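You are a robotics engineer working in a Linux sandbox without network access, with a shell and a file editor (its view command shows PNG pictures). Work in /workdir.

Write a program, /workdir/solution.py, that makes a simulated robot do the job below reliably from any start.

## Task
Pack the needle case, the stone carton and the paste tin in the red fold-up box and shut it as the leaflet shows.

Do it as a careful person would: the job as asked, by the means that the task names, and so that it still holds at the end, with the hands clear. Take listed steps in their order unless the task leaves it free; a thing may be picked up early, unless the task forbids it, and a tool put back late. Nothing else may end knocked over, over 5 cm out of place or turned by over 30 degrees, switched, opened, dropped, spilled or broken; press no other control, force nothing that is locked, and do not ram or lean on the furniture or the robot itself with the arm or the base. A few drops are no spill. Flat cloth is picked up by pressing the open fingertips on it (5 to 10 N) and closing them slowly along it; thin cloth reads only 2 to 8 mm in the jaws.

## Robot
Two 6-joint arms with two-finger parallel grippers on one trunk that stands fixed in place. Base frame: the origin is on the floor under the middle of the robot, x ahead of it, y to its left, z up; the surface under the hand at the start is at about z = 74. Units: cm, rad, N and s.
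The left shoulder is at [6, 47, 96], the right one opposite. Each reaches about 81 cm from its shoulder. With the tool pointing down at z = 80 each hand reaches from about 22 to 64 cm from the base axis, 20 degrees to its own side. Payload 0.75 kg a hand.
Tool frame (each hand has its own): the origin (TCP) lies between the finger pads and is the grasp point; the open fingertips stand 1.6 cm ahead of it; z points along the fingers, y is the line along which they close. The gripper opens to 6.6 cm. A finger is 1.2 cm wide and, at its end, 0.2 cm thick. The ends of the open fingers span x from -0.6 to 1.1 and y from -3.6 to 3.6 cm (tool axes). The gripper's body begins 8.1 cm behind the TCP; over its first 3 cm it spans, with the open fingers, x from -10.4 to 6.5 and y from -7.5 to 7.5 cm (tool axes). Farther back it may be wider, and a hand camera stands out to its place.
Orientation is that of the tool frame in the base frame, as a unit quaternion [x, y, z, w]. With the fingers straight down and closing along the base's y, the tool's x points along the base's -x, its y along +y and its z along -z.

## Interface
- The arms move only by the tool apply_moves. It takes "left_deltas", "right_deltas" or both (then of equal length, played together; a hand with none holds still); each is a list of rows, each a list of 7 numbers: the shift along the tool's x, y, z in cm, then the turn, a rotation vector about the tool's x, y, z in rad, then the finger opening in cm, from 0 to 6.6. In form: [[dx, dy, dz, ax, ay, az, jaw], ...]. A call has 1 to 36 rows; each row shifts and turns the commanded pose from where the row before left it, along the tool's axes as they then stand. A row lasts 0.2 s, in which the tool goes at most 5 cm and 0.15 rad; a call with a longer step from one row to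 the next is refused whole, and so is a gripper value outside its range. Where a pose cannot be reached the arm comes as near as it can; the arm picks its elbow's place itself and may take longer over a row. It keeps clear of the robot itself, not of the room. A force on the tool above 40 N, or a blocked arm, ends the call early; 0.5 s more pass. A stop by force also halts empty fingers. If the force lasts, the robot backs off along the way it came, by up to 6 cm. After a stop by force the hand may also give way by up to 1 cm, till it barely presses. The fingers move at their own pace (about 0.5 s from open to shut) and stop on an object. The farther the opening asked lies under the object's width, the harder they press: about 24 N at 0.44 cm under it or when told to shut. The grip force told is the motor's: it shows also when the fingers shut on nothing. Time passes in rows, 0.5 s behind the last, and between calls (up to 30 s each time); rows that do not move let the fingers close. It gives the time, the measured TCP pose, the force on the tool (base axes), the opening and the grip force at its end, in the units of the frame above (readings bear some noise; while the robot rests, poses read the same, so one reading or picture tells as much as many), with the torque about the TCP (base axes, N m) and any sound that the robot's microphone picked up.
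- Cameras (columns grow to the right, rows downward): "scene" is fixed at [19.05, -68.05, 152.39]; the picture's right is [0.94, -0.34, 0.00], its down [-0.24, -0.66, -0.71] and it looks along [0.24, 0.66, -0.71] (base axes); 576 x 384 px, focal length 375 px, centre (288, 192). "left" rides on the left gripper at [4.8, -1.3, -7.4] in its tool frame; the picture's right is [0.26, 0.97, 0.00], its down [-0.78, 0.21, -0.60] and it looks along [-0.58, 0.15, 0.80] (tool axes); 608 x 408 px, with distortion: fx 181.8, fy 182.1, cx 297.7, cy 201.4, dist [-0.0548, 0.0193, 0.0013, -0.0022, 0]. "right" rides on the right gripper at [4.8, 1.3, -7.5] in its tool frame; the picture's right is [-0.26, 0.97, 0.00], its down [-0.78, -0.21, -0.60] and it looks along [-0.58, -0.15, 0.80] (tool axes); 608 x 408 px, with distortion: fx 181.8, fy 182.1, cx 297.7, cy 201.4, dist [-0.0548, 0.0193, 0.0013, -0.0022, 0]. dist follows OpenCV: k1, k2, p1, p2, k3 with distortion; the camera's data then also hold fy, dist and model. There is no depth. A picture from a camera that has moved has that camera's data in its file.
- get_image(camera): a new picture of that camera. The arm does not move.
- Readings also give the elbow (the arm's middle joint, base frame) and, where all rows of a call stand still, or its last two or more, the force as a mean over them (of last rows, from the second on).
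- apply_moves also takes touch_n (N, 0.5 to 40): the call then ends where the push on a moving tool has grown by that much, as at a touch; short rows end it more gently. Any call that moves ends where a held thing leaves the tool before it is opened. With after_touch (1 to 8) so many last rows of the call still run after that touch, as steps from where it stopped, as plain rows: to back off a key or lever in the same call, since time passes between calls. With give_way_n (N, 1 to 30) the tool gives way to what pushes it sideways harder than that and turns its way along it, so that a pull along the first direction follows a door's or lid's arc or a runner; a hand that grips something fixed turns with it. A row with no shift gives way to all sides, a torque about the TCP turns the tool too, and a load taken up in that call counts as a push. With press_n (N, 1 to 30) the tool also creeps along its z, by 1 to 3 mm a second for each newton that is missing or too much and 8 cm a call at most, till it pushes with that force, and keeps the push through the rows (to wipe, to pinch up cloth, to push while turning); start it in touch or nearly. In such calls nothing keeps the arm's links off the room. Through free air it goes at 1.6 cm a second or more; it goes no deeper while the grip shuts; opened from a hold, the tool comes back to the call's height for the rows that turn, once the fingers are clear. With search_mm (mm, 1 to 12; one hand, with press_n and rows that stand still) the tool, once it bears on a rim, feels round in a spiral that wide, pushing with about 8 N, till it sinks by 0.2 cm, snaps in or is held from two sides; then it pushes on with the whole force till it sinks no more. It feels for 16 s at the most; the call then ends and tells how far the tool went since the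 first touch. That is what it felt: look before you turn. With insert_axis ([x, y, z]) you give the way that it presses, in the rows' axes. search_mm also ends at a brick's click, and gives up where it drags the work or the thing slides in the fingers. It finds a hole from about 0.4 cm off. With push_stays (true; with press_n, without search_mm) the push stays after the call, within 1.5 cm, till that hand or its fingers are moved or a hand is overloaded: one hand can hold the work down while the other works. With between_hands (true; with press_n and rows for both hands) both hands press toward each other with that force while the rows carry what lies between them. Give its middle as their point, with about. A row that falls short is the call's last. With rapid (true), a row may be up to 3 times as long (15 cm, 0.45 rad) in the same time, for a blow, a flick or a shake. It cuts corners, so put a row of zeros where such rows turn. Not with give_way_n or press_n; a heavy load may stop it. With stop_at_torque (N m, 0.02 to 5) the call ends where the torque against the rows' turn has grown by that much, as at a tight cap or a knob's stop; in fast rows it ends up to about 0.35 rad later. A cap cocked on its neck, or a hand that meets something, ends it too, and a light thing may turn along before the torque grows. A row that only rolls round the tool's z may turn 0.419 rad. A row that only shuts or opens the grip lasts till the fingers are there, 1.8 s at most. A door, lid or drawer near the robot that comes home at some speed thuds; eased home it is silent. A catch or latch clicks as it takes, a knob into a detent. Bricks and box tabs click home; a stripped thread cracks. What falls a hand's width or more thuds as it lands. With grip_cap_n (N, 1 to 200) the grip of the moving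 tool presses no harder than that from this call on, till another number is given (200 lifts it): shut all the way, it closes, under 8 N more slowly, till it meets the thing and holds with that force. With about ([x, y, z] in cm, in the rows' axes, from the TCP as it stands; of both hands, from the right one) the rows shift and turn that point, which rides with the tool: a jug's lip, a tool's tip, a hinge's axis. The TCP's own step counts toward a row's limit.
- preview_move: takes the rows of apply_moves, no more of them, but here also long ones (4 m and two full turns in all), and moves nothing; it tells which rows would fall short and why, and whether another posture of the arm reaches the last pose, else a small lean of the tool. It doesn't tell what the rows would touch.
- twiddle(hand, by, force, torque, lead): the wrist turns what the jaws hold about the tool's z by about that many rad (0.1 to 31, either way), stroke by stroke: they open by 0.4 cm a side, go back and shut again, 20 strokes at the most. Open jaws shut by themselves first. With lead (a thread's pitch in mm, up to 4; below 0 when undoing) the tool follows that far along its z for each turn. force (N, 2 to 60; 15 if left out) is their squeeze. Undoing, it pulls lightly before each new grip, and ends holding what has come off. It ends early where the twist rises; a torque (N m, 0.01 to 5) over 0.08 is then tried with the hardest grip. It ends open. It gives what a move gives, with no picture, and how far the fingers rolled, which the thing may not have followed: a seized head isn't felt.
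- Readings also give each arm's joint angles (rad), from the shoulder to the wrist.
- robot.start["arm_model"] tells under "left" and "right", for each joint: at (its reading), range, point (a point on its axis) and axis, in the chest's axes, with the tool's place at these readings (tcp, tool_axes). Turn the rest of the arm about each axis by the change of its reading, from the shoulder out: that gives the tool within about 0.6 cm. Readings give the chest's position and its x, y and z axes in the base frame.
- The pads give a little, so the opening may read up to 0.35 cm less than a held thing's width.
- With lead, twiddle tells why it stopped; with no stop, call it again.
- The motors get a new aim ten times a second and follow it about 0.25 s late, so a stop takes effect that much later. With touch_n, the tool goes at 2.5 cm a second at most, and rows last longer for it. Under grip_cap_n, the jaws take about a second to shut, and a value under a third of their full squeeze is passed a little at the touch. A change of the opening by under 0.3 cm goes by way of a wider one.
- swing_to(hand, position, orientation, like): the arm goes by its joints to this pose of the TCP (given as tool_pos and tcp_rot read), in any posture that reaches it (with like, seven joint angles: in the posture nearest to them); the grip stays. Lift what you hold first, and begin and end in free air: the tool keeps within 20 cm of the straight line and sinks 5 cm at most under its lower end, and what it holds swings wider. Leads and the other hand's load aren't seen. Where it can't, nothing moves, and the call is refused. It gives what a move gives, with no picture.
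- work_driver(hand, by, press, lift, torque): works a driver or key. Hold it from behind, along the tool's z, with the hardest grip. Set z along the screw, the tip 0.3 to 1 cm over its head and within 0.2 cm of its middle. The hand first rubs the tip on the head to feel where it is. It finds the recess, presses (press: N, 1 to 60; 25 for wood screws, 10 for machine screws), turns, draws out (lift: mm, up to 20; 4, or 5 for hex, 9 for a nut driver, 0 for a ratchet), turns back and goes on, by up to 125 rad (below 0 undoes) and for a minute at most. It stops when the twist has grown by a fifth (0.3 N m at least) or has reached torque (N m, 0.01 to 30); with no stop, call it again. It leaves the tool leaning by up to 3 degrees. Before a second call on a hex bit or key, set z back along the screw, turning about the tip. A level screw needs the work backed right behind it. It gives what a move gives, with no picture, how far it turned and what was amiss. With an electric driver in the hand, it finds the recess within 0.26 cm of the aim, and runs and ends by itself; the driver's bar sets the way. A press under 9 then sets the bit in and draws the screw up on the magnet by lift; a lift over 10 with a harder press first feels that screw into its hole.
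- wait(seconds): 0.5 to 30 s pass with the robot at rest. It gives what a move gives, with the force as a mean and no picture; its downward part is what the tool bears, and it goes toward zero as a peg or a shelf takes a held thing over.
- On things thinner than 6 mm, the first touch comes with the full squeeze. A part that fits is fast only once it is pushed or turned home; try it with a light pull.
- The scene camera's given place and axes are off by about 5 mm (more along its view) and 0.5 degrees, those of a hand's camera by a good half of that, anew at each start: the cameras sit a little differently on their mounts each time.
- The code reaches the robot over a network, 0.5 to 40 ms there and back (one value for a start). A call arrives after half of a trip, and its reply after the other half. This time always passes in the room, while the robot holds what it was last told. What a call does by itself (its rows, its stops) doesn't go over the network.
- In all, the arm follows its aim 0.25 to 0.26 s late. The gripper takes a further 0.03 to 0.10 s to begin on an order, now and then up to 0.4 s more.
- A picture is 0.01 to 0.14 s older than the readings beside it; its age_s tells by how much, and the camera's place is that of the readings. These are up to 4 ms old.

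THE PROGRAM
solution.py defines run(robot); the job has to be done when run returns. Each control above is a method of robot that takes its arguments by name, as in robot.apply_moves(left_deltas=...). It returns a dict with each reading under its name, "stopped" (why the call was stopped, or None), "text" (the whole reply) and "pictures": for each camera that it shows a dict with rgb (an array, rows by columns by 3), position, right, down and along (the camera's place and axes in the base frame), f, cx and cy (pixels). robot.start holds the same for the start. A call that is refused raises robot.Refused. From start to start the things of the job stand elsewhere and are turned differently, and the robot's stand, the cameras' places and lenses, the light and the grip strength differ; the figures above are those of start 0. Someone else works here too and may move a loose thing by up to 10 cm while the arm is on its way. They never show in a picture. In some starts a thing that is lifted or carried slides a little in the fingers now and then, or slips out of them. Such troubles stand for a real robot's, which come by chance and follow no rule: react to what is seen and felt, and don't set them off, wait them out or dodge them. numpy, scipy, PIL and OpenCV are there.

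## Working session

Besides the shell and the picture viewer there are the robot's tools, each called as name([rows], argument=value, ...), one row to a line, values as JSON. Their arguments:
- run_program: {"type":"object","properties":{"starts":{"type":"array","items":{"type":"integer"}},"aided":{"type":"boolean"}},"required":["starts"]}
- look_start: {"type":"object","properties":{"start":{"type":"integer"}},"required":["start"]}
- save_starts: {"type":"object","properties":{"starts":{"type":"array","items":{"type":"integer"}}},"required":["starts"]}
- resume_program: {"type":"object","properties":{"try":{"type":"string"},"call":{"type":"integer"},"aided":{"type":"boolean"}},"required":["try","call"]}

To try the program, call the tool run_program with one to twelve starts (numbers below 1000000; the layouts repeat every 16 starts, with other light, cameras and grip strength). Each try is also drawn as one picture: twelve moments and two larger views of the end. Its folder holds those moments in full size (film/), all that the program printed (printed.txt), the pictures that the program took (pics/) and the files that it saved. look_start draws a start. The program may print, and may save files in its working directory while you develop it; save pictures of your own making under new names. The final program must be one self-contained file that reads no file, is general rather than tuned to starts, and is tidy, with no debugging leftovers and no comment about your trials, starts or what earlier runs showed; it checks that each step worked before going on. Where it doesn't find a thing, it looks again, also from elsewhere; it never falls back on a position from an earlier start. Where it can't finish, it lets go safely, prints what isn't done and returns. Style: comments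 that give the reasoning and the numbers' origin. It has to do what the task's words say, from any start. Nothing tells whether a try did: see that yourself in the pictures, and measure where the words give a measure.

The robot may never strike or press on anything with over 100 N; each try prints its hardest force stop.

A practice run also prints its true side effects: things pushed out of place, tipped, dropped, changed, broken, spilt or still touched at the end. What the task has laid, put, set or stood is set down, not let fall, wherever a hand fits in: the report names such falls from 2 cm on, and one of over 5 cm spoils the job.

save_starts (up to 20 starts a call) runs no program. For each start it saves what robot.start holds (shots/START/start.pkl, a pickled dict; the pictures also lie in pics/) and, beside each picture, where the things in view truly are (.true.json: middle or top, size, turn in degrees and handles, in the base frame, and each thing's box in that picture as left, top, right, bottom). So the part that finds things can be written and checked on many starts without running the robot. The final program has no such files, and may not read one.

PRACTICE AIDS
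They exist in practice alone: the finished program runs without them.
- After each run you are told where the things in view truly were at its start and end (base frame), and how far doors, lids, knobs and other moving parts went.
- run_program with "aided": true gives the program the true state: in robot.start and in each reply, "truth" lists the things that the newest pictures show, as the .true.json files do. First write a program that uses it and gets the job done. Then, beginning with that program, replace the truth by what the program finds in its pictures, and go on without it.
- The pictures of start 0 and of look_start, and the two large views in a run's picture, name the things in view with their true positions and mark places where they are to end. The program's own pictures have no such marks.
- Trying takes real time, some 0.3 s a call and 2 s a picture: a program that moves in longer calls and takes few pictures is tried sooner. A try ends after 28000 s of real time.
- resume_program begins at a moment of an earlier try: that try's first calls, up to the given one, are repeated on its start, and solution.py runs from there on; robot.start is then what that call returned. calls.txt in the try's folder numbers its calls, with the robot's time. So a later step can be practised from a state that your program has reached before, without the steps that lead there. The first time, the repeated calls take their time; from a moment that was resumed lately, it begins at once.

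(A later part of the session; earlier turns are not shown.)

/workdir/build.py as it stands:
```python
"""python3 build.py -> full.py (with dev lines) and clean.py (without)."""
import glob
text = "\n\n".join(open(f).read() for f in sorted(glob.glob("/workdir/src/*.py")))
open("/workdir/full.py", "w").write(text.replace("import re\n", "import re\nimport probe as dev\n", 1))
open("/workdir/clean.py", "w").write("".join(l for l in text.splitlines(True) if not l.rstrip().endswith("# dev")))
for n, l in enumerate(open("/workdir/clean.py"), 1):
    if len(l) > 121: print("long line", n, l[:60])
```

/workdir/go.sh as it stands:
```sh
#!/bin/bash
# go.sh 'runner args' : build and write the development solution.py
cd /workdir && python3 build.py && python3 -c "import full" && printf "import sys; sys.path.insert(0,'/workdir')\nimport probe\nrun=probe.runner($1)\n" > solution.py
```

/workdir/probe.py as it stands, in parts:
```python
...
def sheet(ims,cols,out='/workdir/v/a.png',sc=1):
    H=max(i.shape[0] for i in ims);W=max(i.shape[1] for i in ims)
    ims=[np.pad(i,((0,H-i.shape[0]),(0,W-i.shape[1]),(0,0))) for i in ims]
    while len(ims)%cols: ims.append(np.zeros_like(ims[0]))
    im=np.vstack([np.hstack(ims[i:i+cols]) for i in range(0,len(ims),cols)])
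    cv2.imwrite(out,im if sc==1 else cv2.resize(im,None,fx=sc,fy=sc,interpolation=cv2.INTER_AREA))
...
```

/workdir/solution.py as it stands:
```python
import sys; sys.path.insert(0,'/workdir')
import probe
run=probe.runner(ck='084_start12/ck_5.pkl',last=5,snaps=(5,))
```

resume_program(try="084_start12", call=210, aided=true)

```text
start 12: the program ran to its end; ended at 586 s after 53 calls; force stops 0; side effects: none; picture: runs/085_start12/film.png
truly, at the start (base frame, cm): needle case middle [34.1, 28.9, 74.9], turned 45.0 degrees; red fold-up box inside top [45.2, 3.3, 74.3], turned -170.0 degrees; stone carton middle [39.7, -43.8, 75.0], turned -6.0 degrees; paste tin middle [36.2, 40.5, 75.0], turned -141.0 degrees; red fold-up box middle [45.2, 3.4, 74.1], turned -170.0 degrees; red fold-up box inner wall middle [42.4, 19.7, 74.1], turned to 0.0 degrees (shut 90.0, open 0.0); red fold-up box wall top middle [42.9, 17.1, 74.1], turned to -0.0 degrees (shut 90.0, open 0.0); red fold-up box front wall middle [43.3, 14.4, 74.1], turned to -0.0 degrees (shut 90.0, open 0.0); red fold-up box left front ear middle [54.7, 16.5, 74.1], turned to -0.0 degrees (shut 90.0, open 0.0); red fold-up box right front ear middle [31.9, 12.6, 74.1], turned to -0.0 degrees (shut 90.0, open 0.0); red fold-up box right back ear middle [35.7, -9.4, 74.1], turned to 0.0 degrees (shut 90.0, open 0.0); red fold-up box right side middle [33.8, 1.5, 74.1], turned to 0.0 degrees (shut 90.0, open 0.0); red fold-up box left side middle [56.6, 5.4, 74.1], turned to 0.0 degrees (shut 90.0, open 0.0); red fold-up box right lid wing middle [38.5, -20.0, 74.1], turned to 0.0 degrees (shut 90.0, open 0.0); red fold-up box back wall middle [47.1, -7.5, 74.1], turned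 to -0.0 degrees (shut 90.0, open 0.0); red fold-up box lid middle [48.9, -17.9, 74.1], turned to 0.0 degrees (shut 90.0, open 0.0)
truly, at the end (base frame, cm): needle case middle [46.9, 39.7, 74.9], turned 91.0 degrees; red fold-up box inside top [38.0, 3.3, 74.3], turned 180.0 degrees; stone carton middle [39.7, -43.8, 75.0], turned -6.0 degrees; paste tin middle [36.8, 43.6, 75.0], turned 154.0 degrees; red fold-up box middle [38.0, 3.4, 74.2], turned 180.0 degrees; red fold-up box wall top middle [38.0, 11.8, 79.0], turned to 89.6 degrees (shut 90.0, open 0.0); red fold-up box left back ear middle [44.5, -4.8, 76.6], turned to 91.4 degrees (shut 90.0, open 0.0); red fold-up box front wall middle [38.0, 12.1, 76.6], turned to 89.4 degrees (shut 90.0, open 0.0); red fold-up box inner wall middle [38.0, 11.4, 76.6], turned to 89.6 degrees (shut 90.0, open 0.0); red fold-up box right back ear middle [31.5, -4.8, 76.6], turned to 91.3 degrees (shut 90.0, open 0.0); red fold-up box back wall middle [38.0, -7.7, 74.2], turned to -0.0 degrees (shut 90.0, open 0.0); red fold-up box left side middle [47.2, 3.4, 76.6], turned to 89.3 degrees (shut 90.0, open 0.0); red fold-up box right side middle [28.8, 3.4, 76.6], turned to 89.3 degrees (shut 90.0, open 0.0); red fold-up box lid middle [38.0, -18.2, 74.1], turned to 0.0 degrees (shut 90.0, open 0.0); red fold-up box left lid wing middle [48.5, -18.5, 74.2], turned to 1.3 degrees (shut 90.0, open 0.0); red fold-up box right lid wing middle [27.4, -18.5, 74.2], turned to 0.9 degrees (shut 90.0, open 0.0)
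truly, parts that move: red fold-up box inner wall turns from 90 (shut) to 0 (open) degrees: 0 at the start, 0 to 120.7 on the way, 89.6 at the end; red fold-up box wall top turns from 90 (shut) to 0 (open) degrees: -0 at the start, -0 to 90.5 on the way, 89.6 at the end; red fold-up box front wall turns from 90 (shut) to 0 (open) degrees: -0 at the start, -5.8 to 90.5 on the way, 89.4 at the end; red fold-up box left front ear turns from 90 (shut) to 0 (open) degrees: -0 at the start, -40.8 to 136.6 on the way, 89.6 at the end; red fold-up box right front ear turns from 90 (shut) to 0 (open) degrees: -0 at the start, -57.4 to 132.3 on the way, 89.6 at the end; red fold-up box right back ear turns from 90 (shut) to 0 (open) degrees: 0 at the start, -57.3 to 155.2 on the way, 91.3 at the end; red fold-up box right side turns from 90 (shut) to 0 (open) degrees: 0 at the start, -0.1 to 154.4 on the way, 89.3 at the end; red fold-up box left side turns from 90 (shut) to 0 (open) degrees: 0 at the start, -0.1 to 149.9 on the way, 89.3 at the end
ok
```

```bash
cd /workdir && cut -c1-170 runs/085_start12/log.txt; python3 - <<'E'
import cv2,probe,glob
ims=[cv2.imread(f)[60:340] for f in sorted(glob.glob('runs/085_start12/snap_*.jpg'))[:6]]
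probe.sheet(ims,3,sc=0.8)
E
```

```text
STAGE 5 lock the front wall #210 t=487 real 0
  LOOK #219 t=501 votes 190/28 at [ 38.5   3.2 180.8] err 0.3 -0.4 -1 | inner 65(66) front 23(24) fe- 79(79) fe+ 78(77) be+ 93(92) s+ 82(82) s- 83(82) be- 93(92)
  LOOK #228 t=523 votes 103/4 at [ 38.3   3.1 180.4] err 0.2 -0.5 -1 | s+ 87(87) s- 88(88)
    . up [ 0.55 -0.04  3.53] w 6.59 F [ 3. -2.  1.] tilt 0
     snap up #232 front=82 fe-=88 fe+=88 s+=85 s-=82
    . over [0.21 0.29 3.36] w 2.73 F [ 5.  6. 17.] tilt 0
     snap over #234 inner=115 top=18 front=90
    . squeeze [0.23 0.25 2.71] w 2.05 F [-1.  1. 20.] tilt 0
     snap squeeze #236 inner=119 top=36 s-=86
   [237 t=542] ['stopped in row 7 (left hand): the held thing left the tool; the commanded pose is now the measured one']
    . squeeze [0.42 0.6  0.82] w 1.3 F [-1.  0.  1.] tilt 0
     snap squeeze #239 top=54 s+=88
    . home [0.41 0.3  0.29] w 1.13 F [-2.  1.  6.] tilt 0
     snap home #241 inner=121
    . jaw 0 [0.38 0.24 0.29] w 0.86 F [ 0.  2. 12.] tilt 0
     snap jaw 0 #246 inner=103 top=77 s-=89
   [247 t=556] ['heard: click, click']
    . jaw 1.3 [0.43 0.17 0.23] w 1.27 F [-3. -2. 11.] tilt 0
     snap jaw 1.3 #248 inner=96 top=83 fe-=90
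     snap clicked #252 inner=90 top=90
     snap pressed #259 
  LOOK #263 t=586 votes 312/2 at [ 38.3   2.9 178.8] err 0.3 -0.5 -1 | inner 94(90) top 85(90)
CHECKPOINT 6 call 263
END #263 t=586 real 126
```

```bash
cd /workdir && ./go.sh "last=5,snaps=(5,)"
```

```text
(no output)
```

run_program(starts=[10,32,109,113,101,104], aided=true)

```text
start 10: the program ran to its end; ended at 594 s after 277 calls; force stops 1, the hardest at 40 N; side effects: none; picture: runs/086_start10/film.png
truly, at the start (base frame, cm): needle case middle [59.2, 33.6, 74.9], turned 170.0 degrees; red fold-up box inside top [36.5, 4.6, 74.3], turned 159.0 degrees; stone carton middle [47.3, -48.0, 75.0], turned -102.0 degrees; paste tin middle [29.7, 32.2, 75.0], turned 23.0 degrees; red fold-up box middle [36.6, 4.8, 74.1], turned 159.0 degrees; red fold-up box wall top middle [41.5, 17.7, 74.1], turned to -0.0 degrees (shut 90.0, open 0.0); red fold-up box front wall middle [40.5, 15.1, 74.1], turned to -0.0 degrees (shut 90.0, open 0.0); red fold-up box inner wall middle [42.5, 20.2, 74.1], turned to 0.0 degrees (shut 90.0, open 0.0); red fold-up box right front ear middle [29.8, 19.4, 74.1], turned to -0.0 degrees (shut 90.0, open 0.0); red fold-up box right side middle [25.8, 8.9, 74.1], turned to 0.0 degrees (shut 90.0, open 0.0); red fold-up box left front ear middle [51.4, 11.2, 74.1], turned to -0.0 degrees (shut 90.0, open 0.0); red fold-up box left side middle [47.4, 0.7, 74.1], turned to 0.0 degrees (shut 90.0, open 0.0); red fold-up box back wall middle [32.6, -5.6, 74.1], turned to -0.0 degrees (shut 90.0, open 0.0); red fold-up box right back ear middle [21.9, -1.4, 74.1], turned to 0.0 degrees (shut 90.0, open 0.0); red fold-up box lid middle [28.9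, -15.4, 74.1], turned to 0.0 degrees (shut 90.0, open 0.0); red fold-up box right lid wing middle [18.9, -12.0, 74.1], turned to 0.0 degrees (shut 90.0, open 0.0)
truly, at the end (base frame, cm): needle case middle [59.2, 33.6, 74.9], turned 170.0 degrees; red fold-up box inside top [38.7, 2.7, 74.3], turned 180.0 degrees; stone carton middle [47.3, -48.0, 75.0], turned -102.0 degrees; paste tin middle [28.9, 39.5, 75.0], turned 49.0 degrees; red fold-up box middle [38.7, 2.9, 74.2], turned 180.0 degrees; red fold-up box wall top middle [38.8, 11.3, 79.0], turned to 88.0 degrees (shut 90.0, open 0.0); red fold-up box left back ear middle [45.1, -5.4, 76.6], turned to 91.0 degrees (shut 90.0, open 0.0); red fold-up box right back ear middle [32.1, -5.5, 76.6], turned to 87.6 degrees (shut 90.0, open 0.0); red fold-up box front wall middle [38.8, 11.6, 76.6], turned to 89.4 degrees (shut 90.0, open 0.0); red fold-up box inner wall middle [38.8, 10.9, 76.6], turned to 91.1 degrees (shut 90.0, open 0.0); red fold-up box back wall middle [38.6, -8.2, 74.2], turned to -0.1 degrees (shut 90.0, open 0.0); red fold-up box left side middle [47.9, 2.8, 76.6], turned to 89.2 degrees (shut 90.0, open 0.0); red fold-up box right side middle [29.5, 3.0, 76.6], turned to 89.2 degrees (shut 90.0, open 0.0); red fold-up box lid middle [38.5, -18.7, 74.1], turned to 0.0 degrees (shut 90.0, open 0.0); red fold-up box left lid wing middle [49.1, -19.1, 74.2], turned to 1.2 degrees (shut 90.0, open 0.0); red fold-up box right lid wing middle [27.9, -18.9, 74.2], turned to 1.0 degrees (shut 90.0, open 0.0)
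truly, parts that move: red fold-up box wall top turns from 90 (shut) to 0 (open) degrees: -0 at the start, -0 to 89.1 on the way, 88 at the end; red fold-up box front wall turns from 90 (shut) to 0 (open) degrees: -0 at the start, -9.3 to 90.6 on the way, 89.4 at the end; red fold-up box inner wall turns from 90 (shut) to 0 (open) degrees: 0 at the start, 0 to 125.1 on the way, 91.1 at the end; red fold-up box right front ear turns from 90 (shut) to 0 (open) degrees: -0 at the start, -57 to 135.7 on the way, 89.6 at the end; red fold-up box right side turns from 90 (shut) to 0 (open) degrees: 0 at the start, -0.1 to 154.3 on the way, 89.2 at the end; red fold-up box left front ear turns from 90 (shut) to 0 (open) degrees: -0 at the start, -30.5 to 135.3 on the way, 89.6 at the end; red fold-up box left side turns from 90 (shut) to 0 (open) degrees: 0 at the start, -0.1 to 147.4 on the way, 89.2 at the end; red fold-up box back wall turns from 90 (shut) to 0 (open) degrees: -0 at the start, -1.7 to 12.2 on the way, -0.1 at the end
ok

start 32: the program ran to its end; ended at 585 s after 272 calls; force stops 0; side effects: none; picture: runs/086_start32/film.png
truly, at the start (base frame, cm): needle case middle [61.8, 35.8, 74.9], turned -69.0 degrees; red fold-up box inside top [47.6, -3.3, 74.3], turned -172.0 degrees; stone carton middle [32.8, -36.1, 75.0], turned 52.0 degrees; paste tin middle [38.5, 33.5, 75.0], turned -27.0 degrees; red fold-up box middle [47.5, -3.1, 74.1], turned -172.0 degrees; red fold-up box right side middle [36.1, -4.7, 74.1], turned to 0.0 degrees (shut 90.0, open 0.0); red fold-up box right back ear middle [37.6, -15.6, 74.1], turned to 0.0 degrees (shut 90.0, open 0.0); red fold-up box inner wall middle [45.3, 13.2, 74.1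], turned to 0.0 degrees (shut 90.0, open 0.0); red fold-up box wall top middle [45.6, 10.5, 74.1], turned to -0.0 degrees (shut 90.0, open 0.0); red fold-up box right front ear middle [34.5, 6.4, 74.1], turned to -0.0 degrees (shut 90.0, open 0.0); red fold-up box front wall middle [46.0, 7.8, 74.1], turned to -0.0 degrees (shut 90.0, open 0.0); red fold-up box back wall middle [49.1, -14.1, 74.1], turned to -0.0 degrees (shut 90.0, open 0.0); red fold-up box right lid wing middle [40.1, -26.3, 74.1], turned to 0.0 degrees (shut 90.0, open 0.0); red fold-up box left front ear middle [57.4, 9.6, 74.1], turned to -0.0 degrees (shut 90.0, open 0.0); red fold-up box lid middle [50.5, -24.6, 74.1], turned to 0.0 degrees (shut 90.0, open 0.0); red fold-up box left side middle [59.0, -1.5, 74.1], turned to 0.0 degrees (shut 90.0, open 0.0)
truly, at the end (base frame, cm): needle case middle [61.8, 35.8, 74.9], turned -69.0 degrees; red fold-up box inside top [38.4, 2.7, 74.3], turned 179.0 degrees; stone carton middle [33.4, -39.6, 75.0], turned 0.0 degrees; paste tin middle [37.9, 42.6, 75.0], turned -1.0 degrees; red fold-up box middle [38.4, 2.9, 74.2], turned 179.0 degrees; red fold-up box wall top middle [38.5, 11.3, 79.0], turned to 88.4 degrees (shut 90.0, open 0.0); red fold-up box left back ear middle [44.8, -5.3, 76.6], turned to 92.6 degrees (shut 90.0, open 0.0); red fold-up box right back ear middle [31.8, -5.3, 76.6], turned to 91.1 degrees (shut 90.0, open 0.0); red fold-up box front wall middle [38.5, 11.6, 76.6], turned to 89.4 degrees (shut 90.0, open 0.0); red fold-up box inner wall middle [38.5, 10.9, 76.6], turned to 90.7 degrees (shut 90.0, open 0.0); red fold-up box back wall middle [38.3, -8.2, 74.2], turned to -0.1 degrees (shut 90.0, open 0.0); red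 fold-up box left side middle [47.6, 2.8, 76.6], turned to 89.2 degrees (shut 90.0, open 0.0); red fold-up box right side middle [29.2, 3.0, 76.6], turned to 89.2 degrees (shut 90.0, open 0.0); red fold-up box lid middle [38.2, -18.7, 74.1], turned to 0.1 degrees (shut 90.0, open 0.0); red fold-up box left lid wing middle [48.8, -19.1, 74.2], turned to 1.1 degrees (shut 90.0, open 0.0); red fold-up box right lid wing middle [27.6, -18.9, 74.2], turned to 0.9 degrees (shut 90.0, open 0.0)
truly, parts that move: red fold-up box right side turns from 90 (shut) to 0 (open) degrees: 0 at the start, 0 to 156.4 on the way, 89.2 at the end; red fold-up box right back ear turns from 90 (shut) to 0 (open) degrees: 0 at the start, -64.1 to 156.6 on the way, 91.1 at the end; red fold-up box inner wall turns from 90 (shut) to 0 (open) degrees: 0 at the start, 0 to 124.2 on the way, 90.7 at the end; red fold-up box wall top turns from 90 (shut) to 0 (open) degrees: -0 at the start, -0 to 89.9 on the way, 88.4 at the end; red fold-up box right front ear turns from 90 (shut) to 0 (open) degrees: -0 at the start, -64.1 to 134.8 on the way, 89.6 at the end; red fold-up box front wall turns from 90 (shut) to 0 (open) degrees: -0 at the start, -5.9 to 90.6 on the way, 89.4 at the end; red fold-up box back wall turns from 90 (shut) to 0 (open) degrees: -0 at the start, -0.9 to 14 on the way, -0.1 at the end; red fold-up box right lid wing turns from 90 (shut) to 0 (open) degrees: 0 at the start, 0 to 1.2 on the way, 0.9 at the end
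ok

start 109: the program ran to its end; ended at 593 s after 273 calls; force stops 0; side effects: none; picture: runs/086_start109/film.png
truly, at the start (base frame, cm): needle case middle [42.9, 42.9, 74.9], turned -117.0 degrees; red fold-up box inside top [34.3, -4.3, 74.3], turned -19.0 degrees; stone carton middle [28.3, -50.7, 75.0], turned -93.0 degrees; paste tin middle [31.7, 38.6, 75.0], turned -74.0 degrees; red fold-up box middle [34.2, -4.4, 74.1], turned -19.0 degrees; red fold-up box lid flap middle [44.7, 25.5, 74.1], turned to 0.0 degrees (shut 90.0, open 0.0); red fold-up box left lid wing middle [31.5, 19.8, 74.1], turned to 0.0 degrees (shut 90.0, open 0.0); red fold-up box lid middle [41.3, 16.0, 74.1], turned to 0.0 degrees (shut 90.0, open 0.0); red fold-up box left back ear middle [27.0, 9.8, 74.1], turned to 0.0 degrees (shut 90.0, open 0.0); red fold-up box right lid wing middle [51.4, 12.8, 74.1], turned to 0.0 degrees (shut 90.0, open 0.0); red fold-up box back wall middle [37.9, 6.0, 74.1], turned to -0.0 degrees (shut 90.0, open 0.0); red fold-up box front wall middle [30.6, -14.9, 74.1], turned to -0.0 degrees (shut 90.0, open 0.0); red fold-up box left front ear middle [19.6, -11.2, 74.1], turned to -0.0 degrees (shut 90.0, open 0.0); red fold-up box left side middle [23.3, -0.6, 74.1], turned to 0.0 degrees (shut 90.0, open 0.0); red fold-up box wall top middle [29.7, -17.5, 74.1], turned to -0.0 degrees (shut 90.0, open 0.0); red fold-up box right back ear middle [48.8, 2.2, 74.1], turned to 0.0 degrees (shut 90.0, open 0.0)
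truly, at the end (base frame, cm): needle case middle [42.9, 42.9, 74.9], turned -117.0 degrees; red fold-up box inside top [38.0, -2.8, 74.3], turned 2.0 degrees; stone carton middle [28.3, -50.7, 75.0], turned -93.0 degrees; paste tin middle [31.7, 38.6, 75.0], turned -74.0 degrees; red fold-up box middle [38.0, -3.0, 74.2], turned 2.0 degrees; red fold-up box wall top middle [38.4, -11.4, 79.0], turned to 89.7 degrees (shut 90.0, open 0.0); red fold-up box right back ear middle [44.1, 5.5, 76.6], turned to 91.9 degrees (shut 90.0, open 0.0); red fold-up box front wall middle [38.4, -11.7, 76.6], turned to 89.4 degrees (shut 90.0, open 0.0); red fold-up box inner wall middle [38.4, -11.0, 76.6], turned to 89.5 degrees (shut 90.0, open 0.0); red fold-up box left back ear middle [31.2, 5.1, 76.6], turned to 89.4 degrees (shut 90.0, open 0.0); red fold-up box back wall middle [37.5, 8.1, 74.2], turned to -0.0 degrees (shut 90.0, open 0.0); red fold-up box right side middle [47.2, -2.6, 76.6], turned to 89.4 degrees (shut 90.0, open 0.0); red fold-up box left side middle [28.8, -3.4, 76.6], turned to 89.4 degrees (shut 90.0, open 0.0); red fold-up box lid middle [37.1, 18.6, 74.1], turned to 0.0 degrees (shut 90.0, open 0.0); red fold-up box right lid wing middle [47.6, 19.4, 74.2], turned to 1.3 degrees (shut 90.0, open 0.0); red fold-up box left lid wing middle [26.5, 18.5, 74.2], turned to 1.0 degrees (shut 90.0, open 0.0)
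truly, parts that move: red fold-up box lid flap turns from 90 (shut) to 0 (open) degrees: 0 at the start, 0 to 0.3 on the way, 0.2 at the end; red fold-up box left lid wing turns from 90 (shut) to 0 (open) degrees: 0 at the start, 0 to 4.9 on the way, 1 at the end; red fold-up box lid turns from 90 (shut) to 0 (open) degrees: 0 at the start, -0.2 to 0.1 on the way, 0 at the end; red fold-up box left back ear turns from 90 (shut) to 0 (open) degrees: 0 at the start, -72.6 to 155.8 on the way, 89.4 at the end; red fold-up box right lid wing turns from 90 (shut) to 0 (open) degrees: 0 at the start, 0 to 1.4 on the way, 1.3 at the end; red fold-up box back wall turns from 90 (shut) to 0 (open) degrees: -0 at the start, -1.1 to 14.2 on the way, -0 at the end; red fold-up box front wall turns from 90 (shut) to 0 (open) degrees: -0 at the start, -6 to 90.6 on the way, 89.4 at the end; red fold-up box left front ear turns from 90 (shut) to 0 (open) degrees: -0 at the start, -72.6 to 136 on the way, 89.6 at the end
ok

start 113: the program ran to its end; ended at 592 s after 266 calls; force stops 0; side effects: none; picture: runs/086_start113/film.png
truly, at the start (base frame, cm): needle case middle [48.2, 27.7, 74.9], turned 79.0 degrees; red fold-up box inside top [28.0, 4.1, 74.3], turned 174.0 degrees; stone carton middle [31.1, -41.3, 75.0], turned 70.0 degrees; paste tin middle [29.6, 30.1, 75.0], turned -50.0 degrees; red fold-up box middle [28.0, 4.3, 74.1], turned 174.0 degrees; red fold-up box left front ear middle [40.7, 14.2, 74.1], turned to -0.0 degrees (shut 90.0, open 0.0); red fold-up box inner wall middle [29.8, 20.7, 74.1], turned to 0.0 degrees (shut 90.0, open 0.0); red fold-up box wall top middle [29.5, 18.0, 74.1], turned to -0.0 degrees (shut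 90.0, open 0.0); red fold-up box front wall middle [29.2, 15.3, 74.1], turned to -0.0 degrees (shut 90.0, open 0.0); red fold-up box back wall middle [26.8, -6.7, 74.1], turned to -0.0 degrees (shut 90.0, open 0.0); red fold-up box left back ear middle [38.3, -7.9, 74.1], turned to 0.0 degrees (shut 90.0, open 0.0); red fold-up box right back ear middle [15.3, -5.5, 74.1], turned to 0.0 degrees (shut 90.0, open 0.0); red fold-up box left side middle [39.5, 3.0, 74.1], turned to 0.0 degrees (shut 90.0, open 0.0); red fold-up box lid middle [25.7, -17.2, 74.1], turned to 0.0 degrees (shut 90.0, open 0.0); red fold-up box right side middle [16.5, 5.5, 74.1], turned to 0.0 degrees (shut 90.0, open 0.0); red fold-up box left lid wing middle [36.2, -18.7, 74.1], turned to 0.0 degrees (shut 90.0, open 0.0)
truly, at the end (base frame, cm): needle case middle [48.5, 37.7, 74.9], turned 90.0 degrees; red fold-up box inside top [37.1, 2.9, 74.3], turned -180.0 degrees; stone carton middle [31.1, -41.3, 75.0], turned 70.0 degrees; paste tin middle [28.5, 39.4, 75.0], turned 36.0 degrees; red fold-up box middle [37.1, 3.1, 74.2], turned -180.0 degrees; red fold-up box wall top middle [37.0, 11.4, 79.0], turned to 86.1 degrees (shut 90.0, open 0.0); red fold-up box left back ear middle [43.6, -5.1, 76.6], turned to 91.2 degrees (shut 90.0, open 0.0); red fold-up box front wall middle [37.0, 11.8, 76.6], turned to 89.4 degrees (shut 90.0, open 0.0); red fold-up box inner wall middle [37.0, 11.1, 76.6], turned to 93.0 degrees (shut 90.0, open 0.0); red fold-up box right back ear middle [30.6, -5.4, 76.6], turned to 86.6 degrees (shut 90.0, open 0.0); red fold-up box back wall middle [37.1, -8.0, 74.2], turned to -0.1 degrees (shut 90.0, open 0.0); red fold-up box left side middle [46.3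, 3.1, 76.6], turned to 89.1 degrees (shut 90.0, open 0.0); red fold-up box right side middle [27.9, 3.1, 76.6], turned to 89.1 degrees (shut 90.0, open 0.0); red fold-up box lid middle [37.2, -18.5, 74.1], turned to 0.0 degrees (shut 90.0, open 0.0); red fold-up box left lid wing middle [47.7, -18.8, 74.2], turned to 1.2 degrees (shut 90.0, open 0.0); red fold-up box right lid wing middle [26.6, -18.9, 74.2], turned to 0.9 degrees (shut 90.0, open 0.0)
truly, parts that move: red fold-up box left front ear turns from 90 (shut) to 0 (open) degrees: -0 at the start, -34 to 128.6 on the way, 89.6 at the end; red fold-up box inner wall turns from 90 (shut) to 0 (open) degrees: 0 at the start, 0 to 126.5 on the way, 93 at the end; red fold-up box wall top turns from 90 (shut) to 0 (open) degrees: -0 at the start, -0 to 87.3 on the way, 86.1 at the end; red fold-up box front wall turns from 90 (shut) to 0 (open) degrees: -0 at the start, -7.6 to 90.6 on the way, 89.4 at the end; red fold-up box back wall turns from 90 (shut) to 0 (open) degrees: -0 at the start, -1.7 to 14 on the way, -0.1 at the end; red fold-up box left back ear turns from 90 (shut) to 0 (open) degrees: 0 at the start, -33.9 to 155.2 on the way, 91.2 at the end; red fold-up box right back ear turns from 90 (shut) to 0 (open) degrees: 0 at the start, -45.6 to 155.7 on the way, 86.6 at the end; red fold-up box left side turns from 90 (shut) to 0 (open) degrees: 0 at the start, 0 to 148.2 on the way, 89.1 at the end
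ok

start 101: the program ran to its end; ended at 605 s after 284 calls; force stops 0; side effects: none; picture: runs/086_start101/film.png
truly, at the start (base frame, cm): needle case middle [39.3, 44.4, 74.9], turned 49.0 degrees; red fold-up box inside top [39.6, -0.2, 74.3], turned 165.0 degrees; stone carton middle [56.5, -36.6, 75.0], turned -174.0 degrees; paste tin middle [29.0, 23.5, 75.0], turned -41.0 degrees; red fold-up box middle [39.7, 0.0, 74.1], turned 165.0 degrees; red fold-up box back wall middle [36.9, -10.7, 74.1], turned to -0.0 degrees (shut 90.0, open 0.0); red fold-up box right back ear middle [25.7, -7.8, 74.1], turned to 0.0 degrees (shut 90.0, open 0.0); red fold-up box lid middle [34.2, -21.0, 74.1], turned to 0.0 degrees (shut 90.0, open 0.0); red fold-up box right lid wing middle [23.9, -18.6, 74.1], turned to 0.0 degrees (shut 90.0, open 0.0); red fold-up box right side middle [28.5, 2.9, 74.1], turned to 0.0 degrees (shut 90.0, open 0.0); red fold-up box left back ear middle [48.1, -13.6, 74.1], turned to 0.0 degrees (shut 90.0, open 0.0); red fold-up box left lid wing middle [44.4, -23.9, 74.1], turned to 0.0 degrees (shut 90.0, open 0.0); red fold-up box right front ear middle [31.3, 13.8, 74.1], turned to -0.0 degrees (shut 90.0, open 0.0); red fold-up box inner wall middle [43.8, 16.0, 74.1], turned to 0.0 degrees (shut 90.0, open 0.0); red fold-up box left side middle [50.8, -2.9, 74.1], turned to 0.0 degrees (shut 90.0, open 0.0); red fold-up box wall top middle [43.1, 13.3, 74.1], turned to -0.0 degrees (shut 90.0, open 0.0)
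truly, at the end (base frame, cm): needle case middle [39.9, 45.3, 74.9], turned -1.0 degrees; red fold-up box inside top [38.6, 2.6, 74.3], turned 178.0 degrees; stone carton middle [56.5, -36.6, 75.0], turned -174.0 degrees; paste tin middle [47.8, 35.2, 75.0], turned -35.0 degrees; red fold-up box middle [38.6, 2.8, 74.2], turned 178.0 degrees; red fold-up box wall top middle [38.9, 11.2, 79.0], turned to 89.3 degrees (shut 90.0, open 0.0); red fold-up box left back ear middle [44.8, -5.6, 76.6], turned to 92.4 degrees (shut 90.0, open 0.0); red fold-up box front wall middle [38.9, 11.5, 76.6], turned to 89.4 degrees (shut 90.0, open 0.0); red fold-up box inner wall middle [38.9, 10.8, 76.6], turned to 89.8 degrees (shut 90.0, open 0.0); red fold-up box right back ear middle [31.9, -5.2, 76.6], turned to 91.2 degrees (shut 90.0, open 0.0); red fold-up box back wall middle [38.3, -8.3, 74.2], turned to -0.0 degrees (shut 90.0, open 0.0); red fold-up box left side middle [47.8, 2.5, 76.6], turned to 89.2 degrees (shut 90.0, open 0.0); red fold-up box right side middle [29.5, 3.1, 76.6], turned to 89.2 degrees (shut 90.0, open 0.0); red fold-up box lid middle [37.9, -18.8, 74.1], turned to 0.0 degrees (shut 90.0, open 0.0); red fold-up box left lid wing middle [48.5, -19.5, 74.2], turned to 1.1 degrees (shut 90.0, open 0.0); red fold-up box right lid wing middle [27.4, -18.8, 74.2], turned to 0.9 degrees (shut 90.0, open 0.0)
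truly, parts that move: red fold-up box back wall turns from 90 (shut) to 0 (open) degrees: -0 at the start, -1.7 to 13.4 on the way, -0 at the end; red fold-up box right back ear turns from 90 (shut) to 0 (open) degrees: 0 at the start, -71.1 to 156.2 on the way, 91.2 at the end; red fold-up box lid turns from 90 (shut) to 0 (open) degrees: 0 at the start, -0.2 to 0.1 on the way, 0 at the end; red fold-up box right lid wing turns from 90 (shut) to 0 (open) degrees: 0 at the start, 0 to 1.2 on the way, 0.9 at the end; red fold-up box right side turns from 90 (shut) to 0 (open) degrees: 0 at the start, -0.1 to 158.5 on the way, 89.2 at the end; red fold-up box left back ear turns from 90 (shut) to 0 (open) degrees: 0 at the start, -31.9 to 156.7 on the way, 92.4 at the end; red fold-up box left lid wing turns from 90 (shut) to 0 (open) degrees: 0 at the start, 0 to 1.3 on the way, 1.1 at the end; red fold-up box right front ear turns from 90 (shut) to 0 (open) degrees: -0 at the start, -71.2 to 134.8 on the way, 89.6 at the end
ok

start 104: the program ran to its end; ended at 586 s after 274 calls; force stops 0; side effects: none; picture: runs/086_start104/film.png
truly, at the start (base frame, cm): needle case middle [31.0, 43.8, 74.9], turned -97.0 degrees; red fold-up box inside top [45.5, 10.3, 74.3], turned 180.0 degrees; stone carton middle [44.4, -32.9, 75.0], turned -178.0 degrees; paste tin middle [28.1, 30.7, 75.0], turned 120.0 degrees; red fold-up box middle [45.5, 10.5, 74.1], turned 180.0 degrees; red fold-up box right back ear middle [33.9, -0.4, 74.1], turned to 0.0 degrees (shut 90.0, open 0.0); red fold-up box right lid wing middle [34.8, -11.3, 74.1], turned to 0.0 degrees (shut 90.0, open 0.0); red fold-up box right side middle [33.9, 10.6, 74.1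], turned to 0.0 degrees (shut 90.0, open 0.0); red fold-up box back wall middle [45.4, -0.6, 74.1], turned to -0.0 degrees (shut 90.0, open 0.0); red fold-up box lid middle [45.3, -11.1, 74.1], turned to 0.0 degrees (shut 90.0, open 0.0); red fold-up box right front ear middle [34.1, 21.9, 74.1], turned to -0.0 degrees (shut 90.0, open 0.0); red fold-up box inner wall middle [45.7, 27.0, 74.1], turned to 0.0 degrees (shut 90.0, open 0.0); red fold-up box wall top middle [45.6, 24.3, 74.1], turned to -0.0 degrees (shut 90.0, open 0.0); red fold-up box front wall middle [45.6, 21.6, 74.1], turned to -0.0 degrees (shut 90.0, open 0.0); red fold-up box lid flap middle [45.2, -21.2, 74.1], turned to 0.0 degrees (shut 90.0, open 0.0); red fold-up box left back ear middle [57.0, -0.6, 74.1], turned to 0.0 degrees (shut 90.0, open 0.0)
truly, at the end (base frame, cm): needle case middle [31.0, 43.8, 74.9], turned -97.0 degrees; red fold-up box inside top [39.8, 2.8, 74.3], turned 177.0 degrees; stone carton middle [44.2, -39.5, 75.0], turned -179.0 degrees; paste tin middle [40.9, 42.9, 75.0], turned 118.0 degrees; red fold-up box middle [39.8, 2.9, 74.2], turned 177.0 degrees; red fold-up box wall top middle [40.2, 11.3, 79.0], turned to 90.0 degrees (shut 90.0, open 0.0); red fold-up box left back ear middle [45.8, -5.6, 76.6], turned to 92.1 degrees (shut 90.0, open 0.0); red fold-up box right back ear middle [32.9, -5.1, 76.6], turned to 87.6 degrees (shut 90.0, open 0.0); red fold-up box front wall middle [40.2, 11.6, 76.6], turned to 89.4 degrees (shut 90.0, open 0.0); red fold-up box inner wall middle [40.2, 10.9, 76.6], turned to 89.1 degrees (shut 90.0, open 0.0); red fold-up box back wall middle [39.2, -8.1, 74.2], turned to -0.1 degrees (shut 90.0, open 0.0); red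 fold-up box left side middle [48.9, 2.5, 76.6], turned to 89.3 degrees (shut 90.0, open 0.0); red fold-up box right side middle [30.6, 3.4, 76.6], turned to 89.3 degrees (shut 90.0, open 0.0); red fold-up box lid middle [38.6, -18.7, 74.1], turned to 0.1 degrees (shut 90.0, open 0.0); red fold-up box left lid wing middle [49.2, -19.5, 74.2], turned to 1.2 degrees (shut 90.0, open 0.0); red fold-up box right lid wing middle [28.1, -18.4, 74.2], turned to 0.9 degrees (shut 90.0, open 0.0)
truly, parts that move: red fold-up box right back ear turns from 90 (shut) to 0 (open) degrees: 0 at the start, -73.5 to 157.5 on the way, 87.6 at the end; red fold-up box right lid wing turns from 90 (shut) to 0 (open) degrees: 0 at the start, 0 to 1.2 on the way, 0.9 at the end; red fold-up box right side turns from 90 (shut) to 0 (open) degrees: 0 at the start, 0 to 159.3 on the way, 89.3 at the end; red fold-up box back wall turns from 90 (shut) to 0 (open) degrees: -0 at the start, -1.7 to 12.2 on the way, -0.1 at the end; red fold-up box lid turns from 90 (shut) to 0 (open) degrees: 0 at the start, -0.2 to 0.1 on the way, 0.1 at the end; red fold-up box right front ear turns from 90 (shut) to 0 (open) degrees: -0 at the start, -73.5 to 132.4 on the way, 89.6 at the end; red fold-up box inner wall turns from 90 (shut) to 0 (open) degrees: 0 at the start, 0 to 125.4 on the way, 89.1 at the end; red fold-up box wall top turns from 90 (shut) to 0 (open) degrees: -0 at the start, -0 to 91.4 on the way, 90 at the end
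ok
```

```bash
cd /workdir; python3 rolls.py 086; python3 sl.py 086; ls runs | tail -8; wc -l src/*.py clean.py
```

```text
086_start10  over x 0.41 z 2.81 sq 1.5/2.3 0.4/2.4 0.3/1.4            home x-0.01 z 0.20 j z 0.27 click 2 stops 2 
086_start101 over x 0.18 z 3.50 sq 2.6/1.6 2.2/1.9 0.4/1.2            home x 0.14 z 0.37 j z 0.37 click 2 stops 2 
086_start104 over x 0.27 z 2.39 sq 0.4/1.9 0.3/1.5 0.3/1.4            home x 0.03 z 0.32 j z 0.32 click 5 stops 2 
086_start109 over x 0.18 z 3.29 sq 1.1/2.7 0.3/1.4                    home x 0.01 z 0.39 j z 0.32 click 6 stops 2 
086_start113 over x 0.36 z 2.72 sq 1.5/1.9 0.2/1.3                    home x 0.08 z 0.11 j z 0.21 click 2 stops 2 
086_start32  over x 0.06 z 4.30 sq 4.0/2.3 3.7/2.0 3.1/1.4            home x 0.05 z 3.06 j z 3.31 click 4 stops 0 
== 086_start10
0 calibration [ 36.87 4.33 158.12] [[ 1.81 0.21 0.04 -2.34 -3.37 -4.78 0.03 -0.24 0.03 0.25 0.33 0.17]
0 foot 64.5
2 [59 t=101] ['stopped in row 12 (right hand): the force on the tool passed its limit at 40 N (the readings are from after the stop); the command']
5 END #277 t=594 real 735
tops 14.0 14.1 | 15.1 14.9 lows 0.04 -0.06 err x -0.0..0.5 y -0.8..-0.2
== 086_start101
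0 calibration [ 39.66 -0. 165.62] [[ 0.13 -0.17 0.25 0.01 -0.52 -2.19 -0.18 -0.11 -0.06 -0.3 0.06 0.21]
0 foot 57.5
5 END #284 t=605 real 740
tops 13.9 14.3 | 14.9 14.9 lows 0.04 0.18 err x -0.2..0.2 y -0.2..0.2
== 086_start104
0 calibration [ 44.79 10.72 179.91] [[-0.55 0.04 0.06 0.68 2.74 1.29 -0.01 -0.15 0.55 -0.04 0.27 0.15]
0 foot 59.5
5 [260 t=560] ['right hand out of reach, approached as far as the arm can: row 10 (row 10: the arm would meet the other arm; short by 0.7 cm and 0']
5 [261 t=560] ['right hand out of reach, approached as far as the arm can: row 1 (row 1: the arm would meet the other arm; short by 1.5 cm and 0.0']
5 END #274 t=586 real 710
tops 13.8 14.1 | 15.4 14.9 lows -0.08 0.09 err x -0.8..-0.4 y 0.0..0.4
== 086_start109
0 calibration [ 34.69 -4.7 340.24] [[-0.37 -0.14 0.18 2.27 -2.51 -5.19 -0.09 0.13 -0.21 0.01 0.13 -0.03]
0 foot 55.5
5 END #273 t=592 real 742
tops 16.0 16.5 | 15.3 15.1 lows 0.11 0.13 err x 0.3..0.6 y -0.5..-0.1
== 086_start113
0 calibration [ 29.25 4.06 173.1 ] [[-0.75 0.38 -0.35 2.51 -3.63 -0.44 0.15 0.13 -0.26 -0.14 0.19 0.18]
0 foot 62.5
5 END #266 t=592 real 732
tops 14.0 14.4 | 15.0 15.0 lows -0.05 0.14 err x 1.1..1.5 y -0.6..-0.1
== 086_start32
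0 calibration [ 47.7 -2.43 188.22] [[ 0.92 0.3 -0.27 -4.21 0.78 -2.28 -0.19 0.03 0.02 -0.25 -0.16 -0.17]
0 foot 67.5
5 END #272 t=584 real 714
tops 13.9 14.0 | 15.1 14.8 lows -0.04 0.03 err x 0.0..0.3 y 0.4..0.8
084_start32
085_start12
086_start10
086_start101
086_start104
086_start109
086_start113
086_start32
   124 src/1_geometry.py
    67 src/2_pictures.py
   302 src/3_box.py
   309 src/4_arms.py
   156 src/5_calibration.py
   211 src/6_items.py
   501 src/7_folds.py
   340 src/8_job.py
  1979 clean.py
  3989 total
```

```bash
cd /workdir; grep -n "" runs/086_start32/log.txt | sed -n '1,400p' | tail -60 | cut -c1-220
```

```text
46:    . top [13.9   0.32 14.07] w 3.77 F [10. -7. -0.] tilt 24
47:  LOOK #101 t=168 votes 280/23 at [ 40.5   7.4 181.3] err 0.1 0.6 0 | s+ 7(7)
48:    . above [24.16  0.14  1.  ] w 6.56 F [-1. -2.  1.] tilt 16
49:    . low [23.51 -0.05  0.03] w 6.49 F [-3. -6. 12.] tilt 16
50:    . edge [23.38  0.01 -0.11] w 5.1 F [ 1. -5.  9.] tilt 16
51:    . down [23.11 -0.    0.01] w 5.22 F [ 9. -1. 17.] tilt 16
52:    . top [15.13  0.78 14.81] w 5.1 F [8. 6. 1.] tilt 16
53:  LOOK #114 t=195 votes 268/23 at [ 40.6   7.4 180.4] err 0.1 0.6 0 | s+ 11(12) s- 12(15)
54:    . edge [ 4.69  0.27 -0.04] w 6.6 F [14. -3.  7.] tilt 30
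55:    . over [-2.8   0.36  1.86] w 3.32 F [ 8. -0. 15.] tilt 30
56:  LOOK #125 t=226 votes 203/36 at [ 40.4   7.5 181.6] err 0.1 0.5 1 | fe- 0(-14) s- 91(87) be- 0(-14)
57:    . edge [ 4.78 -0.02  0.07] w 6.6 F [11.  8.  0.] tilt 30
58:    . over [-2.45 -0.23  1.39] w 3.26 F [ 9.  6. 15.] tilt 30
59:  LOOK #136 t=257 votes 149/26 at [ 40.4   7.5 181.3] err 0.2 0.4 0 | s+ 90(92) be+ 0(-33) fe+ 0(-33) fe- 0(-14) be- 0(-14)
60:CHECKPOINT 3 call 136
61:STAGE 3 fold in the ears #136 t=257 real 290
62:  LOOK #145 t=271 votes 167/16 at [ 38.8   1.5 181. ] err 0.3 0.6 -0 | be+ 0(-33) fe+ 0(-33) fe- 0(-14?) be- 0(-14)
63:  LOOK #147 t=273 votes 240/6 at [ 38.7   1.7 181.2] err 0.2 0.8 0 | be+ 0(-33) be- 0(-14)
64:  LOOK #151 t=285 votes 159/16 at [ 38.6   1.6 181.3] err 0.1 0.6 0 | s+ 87(92) be+ 0(-33) be- 0(-14?)
65:  LOOK #156 t=308 votes 132/10 at [ 38.7   1.6 181.2] err 0.2 0.6 0 | s+ 87(86) be+ 0(-33) fe+ 79(-33?) s- 91(87) be- 0(-14)
66:  LOOK #163 t=333 votes 309/23 at [ 38.7   1.7 181.3] err 0.2 0.7 0 | be+ 0(-33) fe+ 79(79) fe- 73(76) s- 83(81) be- 0(-14)
67:  LOOK #165 t=336 votes 191/1 at [ 38.6   1.6 181.2] err 0.1 0.6 0 | 
68:  LOOK #169 t=349 votes 156/13 at [ 38.5   1.6 181.4] err 0.0 0.6 0 | s+ 90(86)
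69:  LOOK #178 t=384 votes 157/8 at [ 38.8   1.7 182.2] err 0.2 0.6 1 | s+ 89(83) be+ 92(-33?)
70:  LOOK #189 t=420 votes 335/1 at [ 38.7   1.7 181.3] err 0.2 0.6 0 | be+ 93(92) be- 94(93)
71:CHECKPOINT 4 call 189
72:STAGE 4 crease the front wall #189 t=420 real 496
73:  LOOK #196 t=433 votes 179/23 at [ 38.5   8.9 180.3] err 0.1 0.7 0 | 
74:  LOOK #199 t=435 votes 341/1 at [ 38.4   8.8 180.3] err 0.0 0.6 0 | 
75:  LOOK #218 t=490 votes 295/1 at [ 38.3   8.9 181.1] err 0.1 0.6 0 | inner 67(68) front 20(21)
76:CHECKPOINT 5 call 218
77:STAGE 5 lock the front wall #218 t=490 real 586
78:  LOOK #227 t=504 votes 190/10 at [ 38.7   3.1 180.5] err 0.3 0.6 1 | 
79:  LOOK #234 t=519 votes 101/1 at [ 38.4   3.2 180.9] err 0.2 0.6 1 | s- 87(87)
80:    . up [0.66 0.11 3.69] w 6.6 F [ 3. -2.  1.] tilt 0
81:     snap up #238 s+=86 fe+=88 front=80 fe-=87 s-=80
82:    . over [0.06 0.11 4.3 ] w 2.64 F [ 6.  6. 23.] tilt 0
83:     snap over #240 inner=105 top=12 front=91 fe-=91
84:    . squeeze [0.2  0.19 3.99] w 2.28 F [-3. -0. 18.] tilt 0
85:     snap squeeze #242 inner=117 top=14 s-=84
86:    . squeeze [0.09 0.14 3.69] w 1.96 F [-6. -4. 21.] tilt 0
87:     snap squeeze #244 inner=122 top=20
88:    . squeeze [0.15 0.18 3.09] w 1.43 F [-7. -5. 19.] tilt 0
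89:     snap squeeze #246 inner=124 top=38 s-=87
90:    . home [0.05 0.21 3.06] w 1.38 F [-9. -7. -3.] tilt 0
91:     snap home #248 top=41
92:    . jaw 0 [ 0.08 -0.26  3.31] w 0.87 F [-4. -5. -5.] tilt 0
93:     snap jaw 0 #253 inner=122 top=56
94:    . jaw 1.3 [ 0.38 -0.32  3.26] w 1.39 F [-5. -5. -1.] tilt 0
95:     snap jaw 1.3 #255 s+=88 inner=105 top=61
96:    . jaw 0 [ 0.27 -0.29  3.26] w 0.85 F [-0. -1. -1.] tilt 0
97:     snap jaw 0 #257 inner=110 top=70
98:   [258 t=556] ['heard: click, click']
99:    . jaw 1.5 [ 0.55 -0.34  3.36] w 1.55 F [-3. -4. -3.] tilt 0
100:     snap jaw 1.5 #259 inner=98 top=81
101:     snap clicked #263 inner=92 top=88 s-=89
102:     snap pressed #268 top=90
103:  LOOK #272 t=584 votes 315/1 at [ 38.5   3.5 179.8] err 0.1 0.6 1 | 
104:CHECKPOINT 6 call 272
105:END #272 t=584 real 714
```

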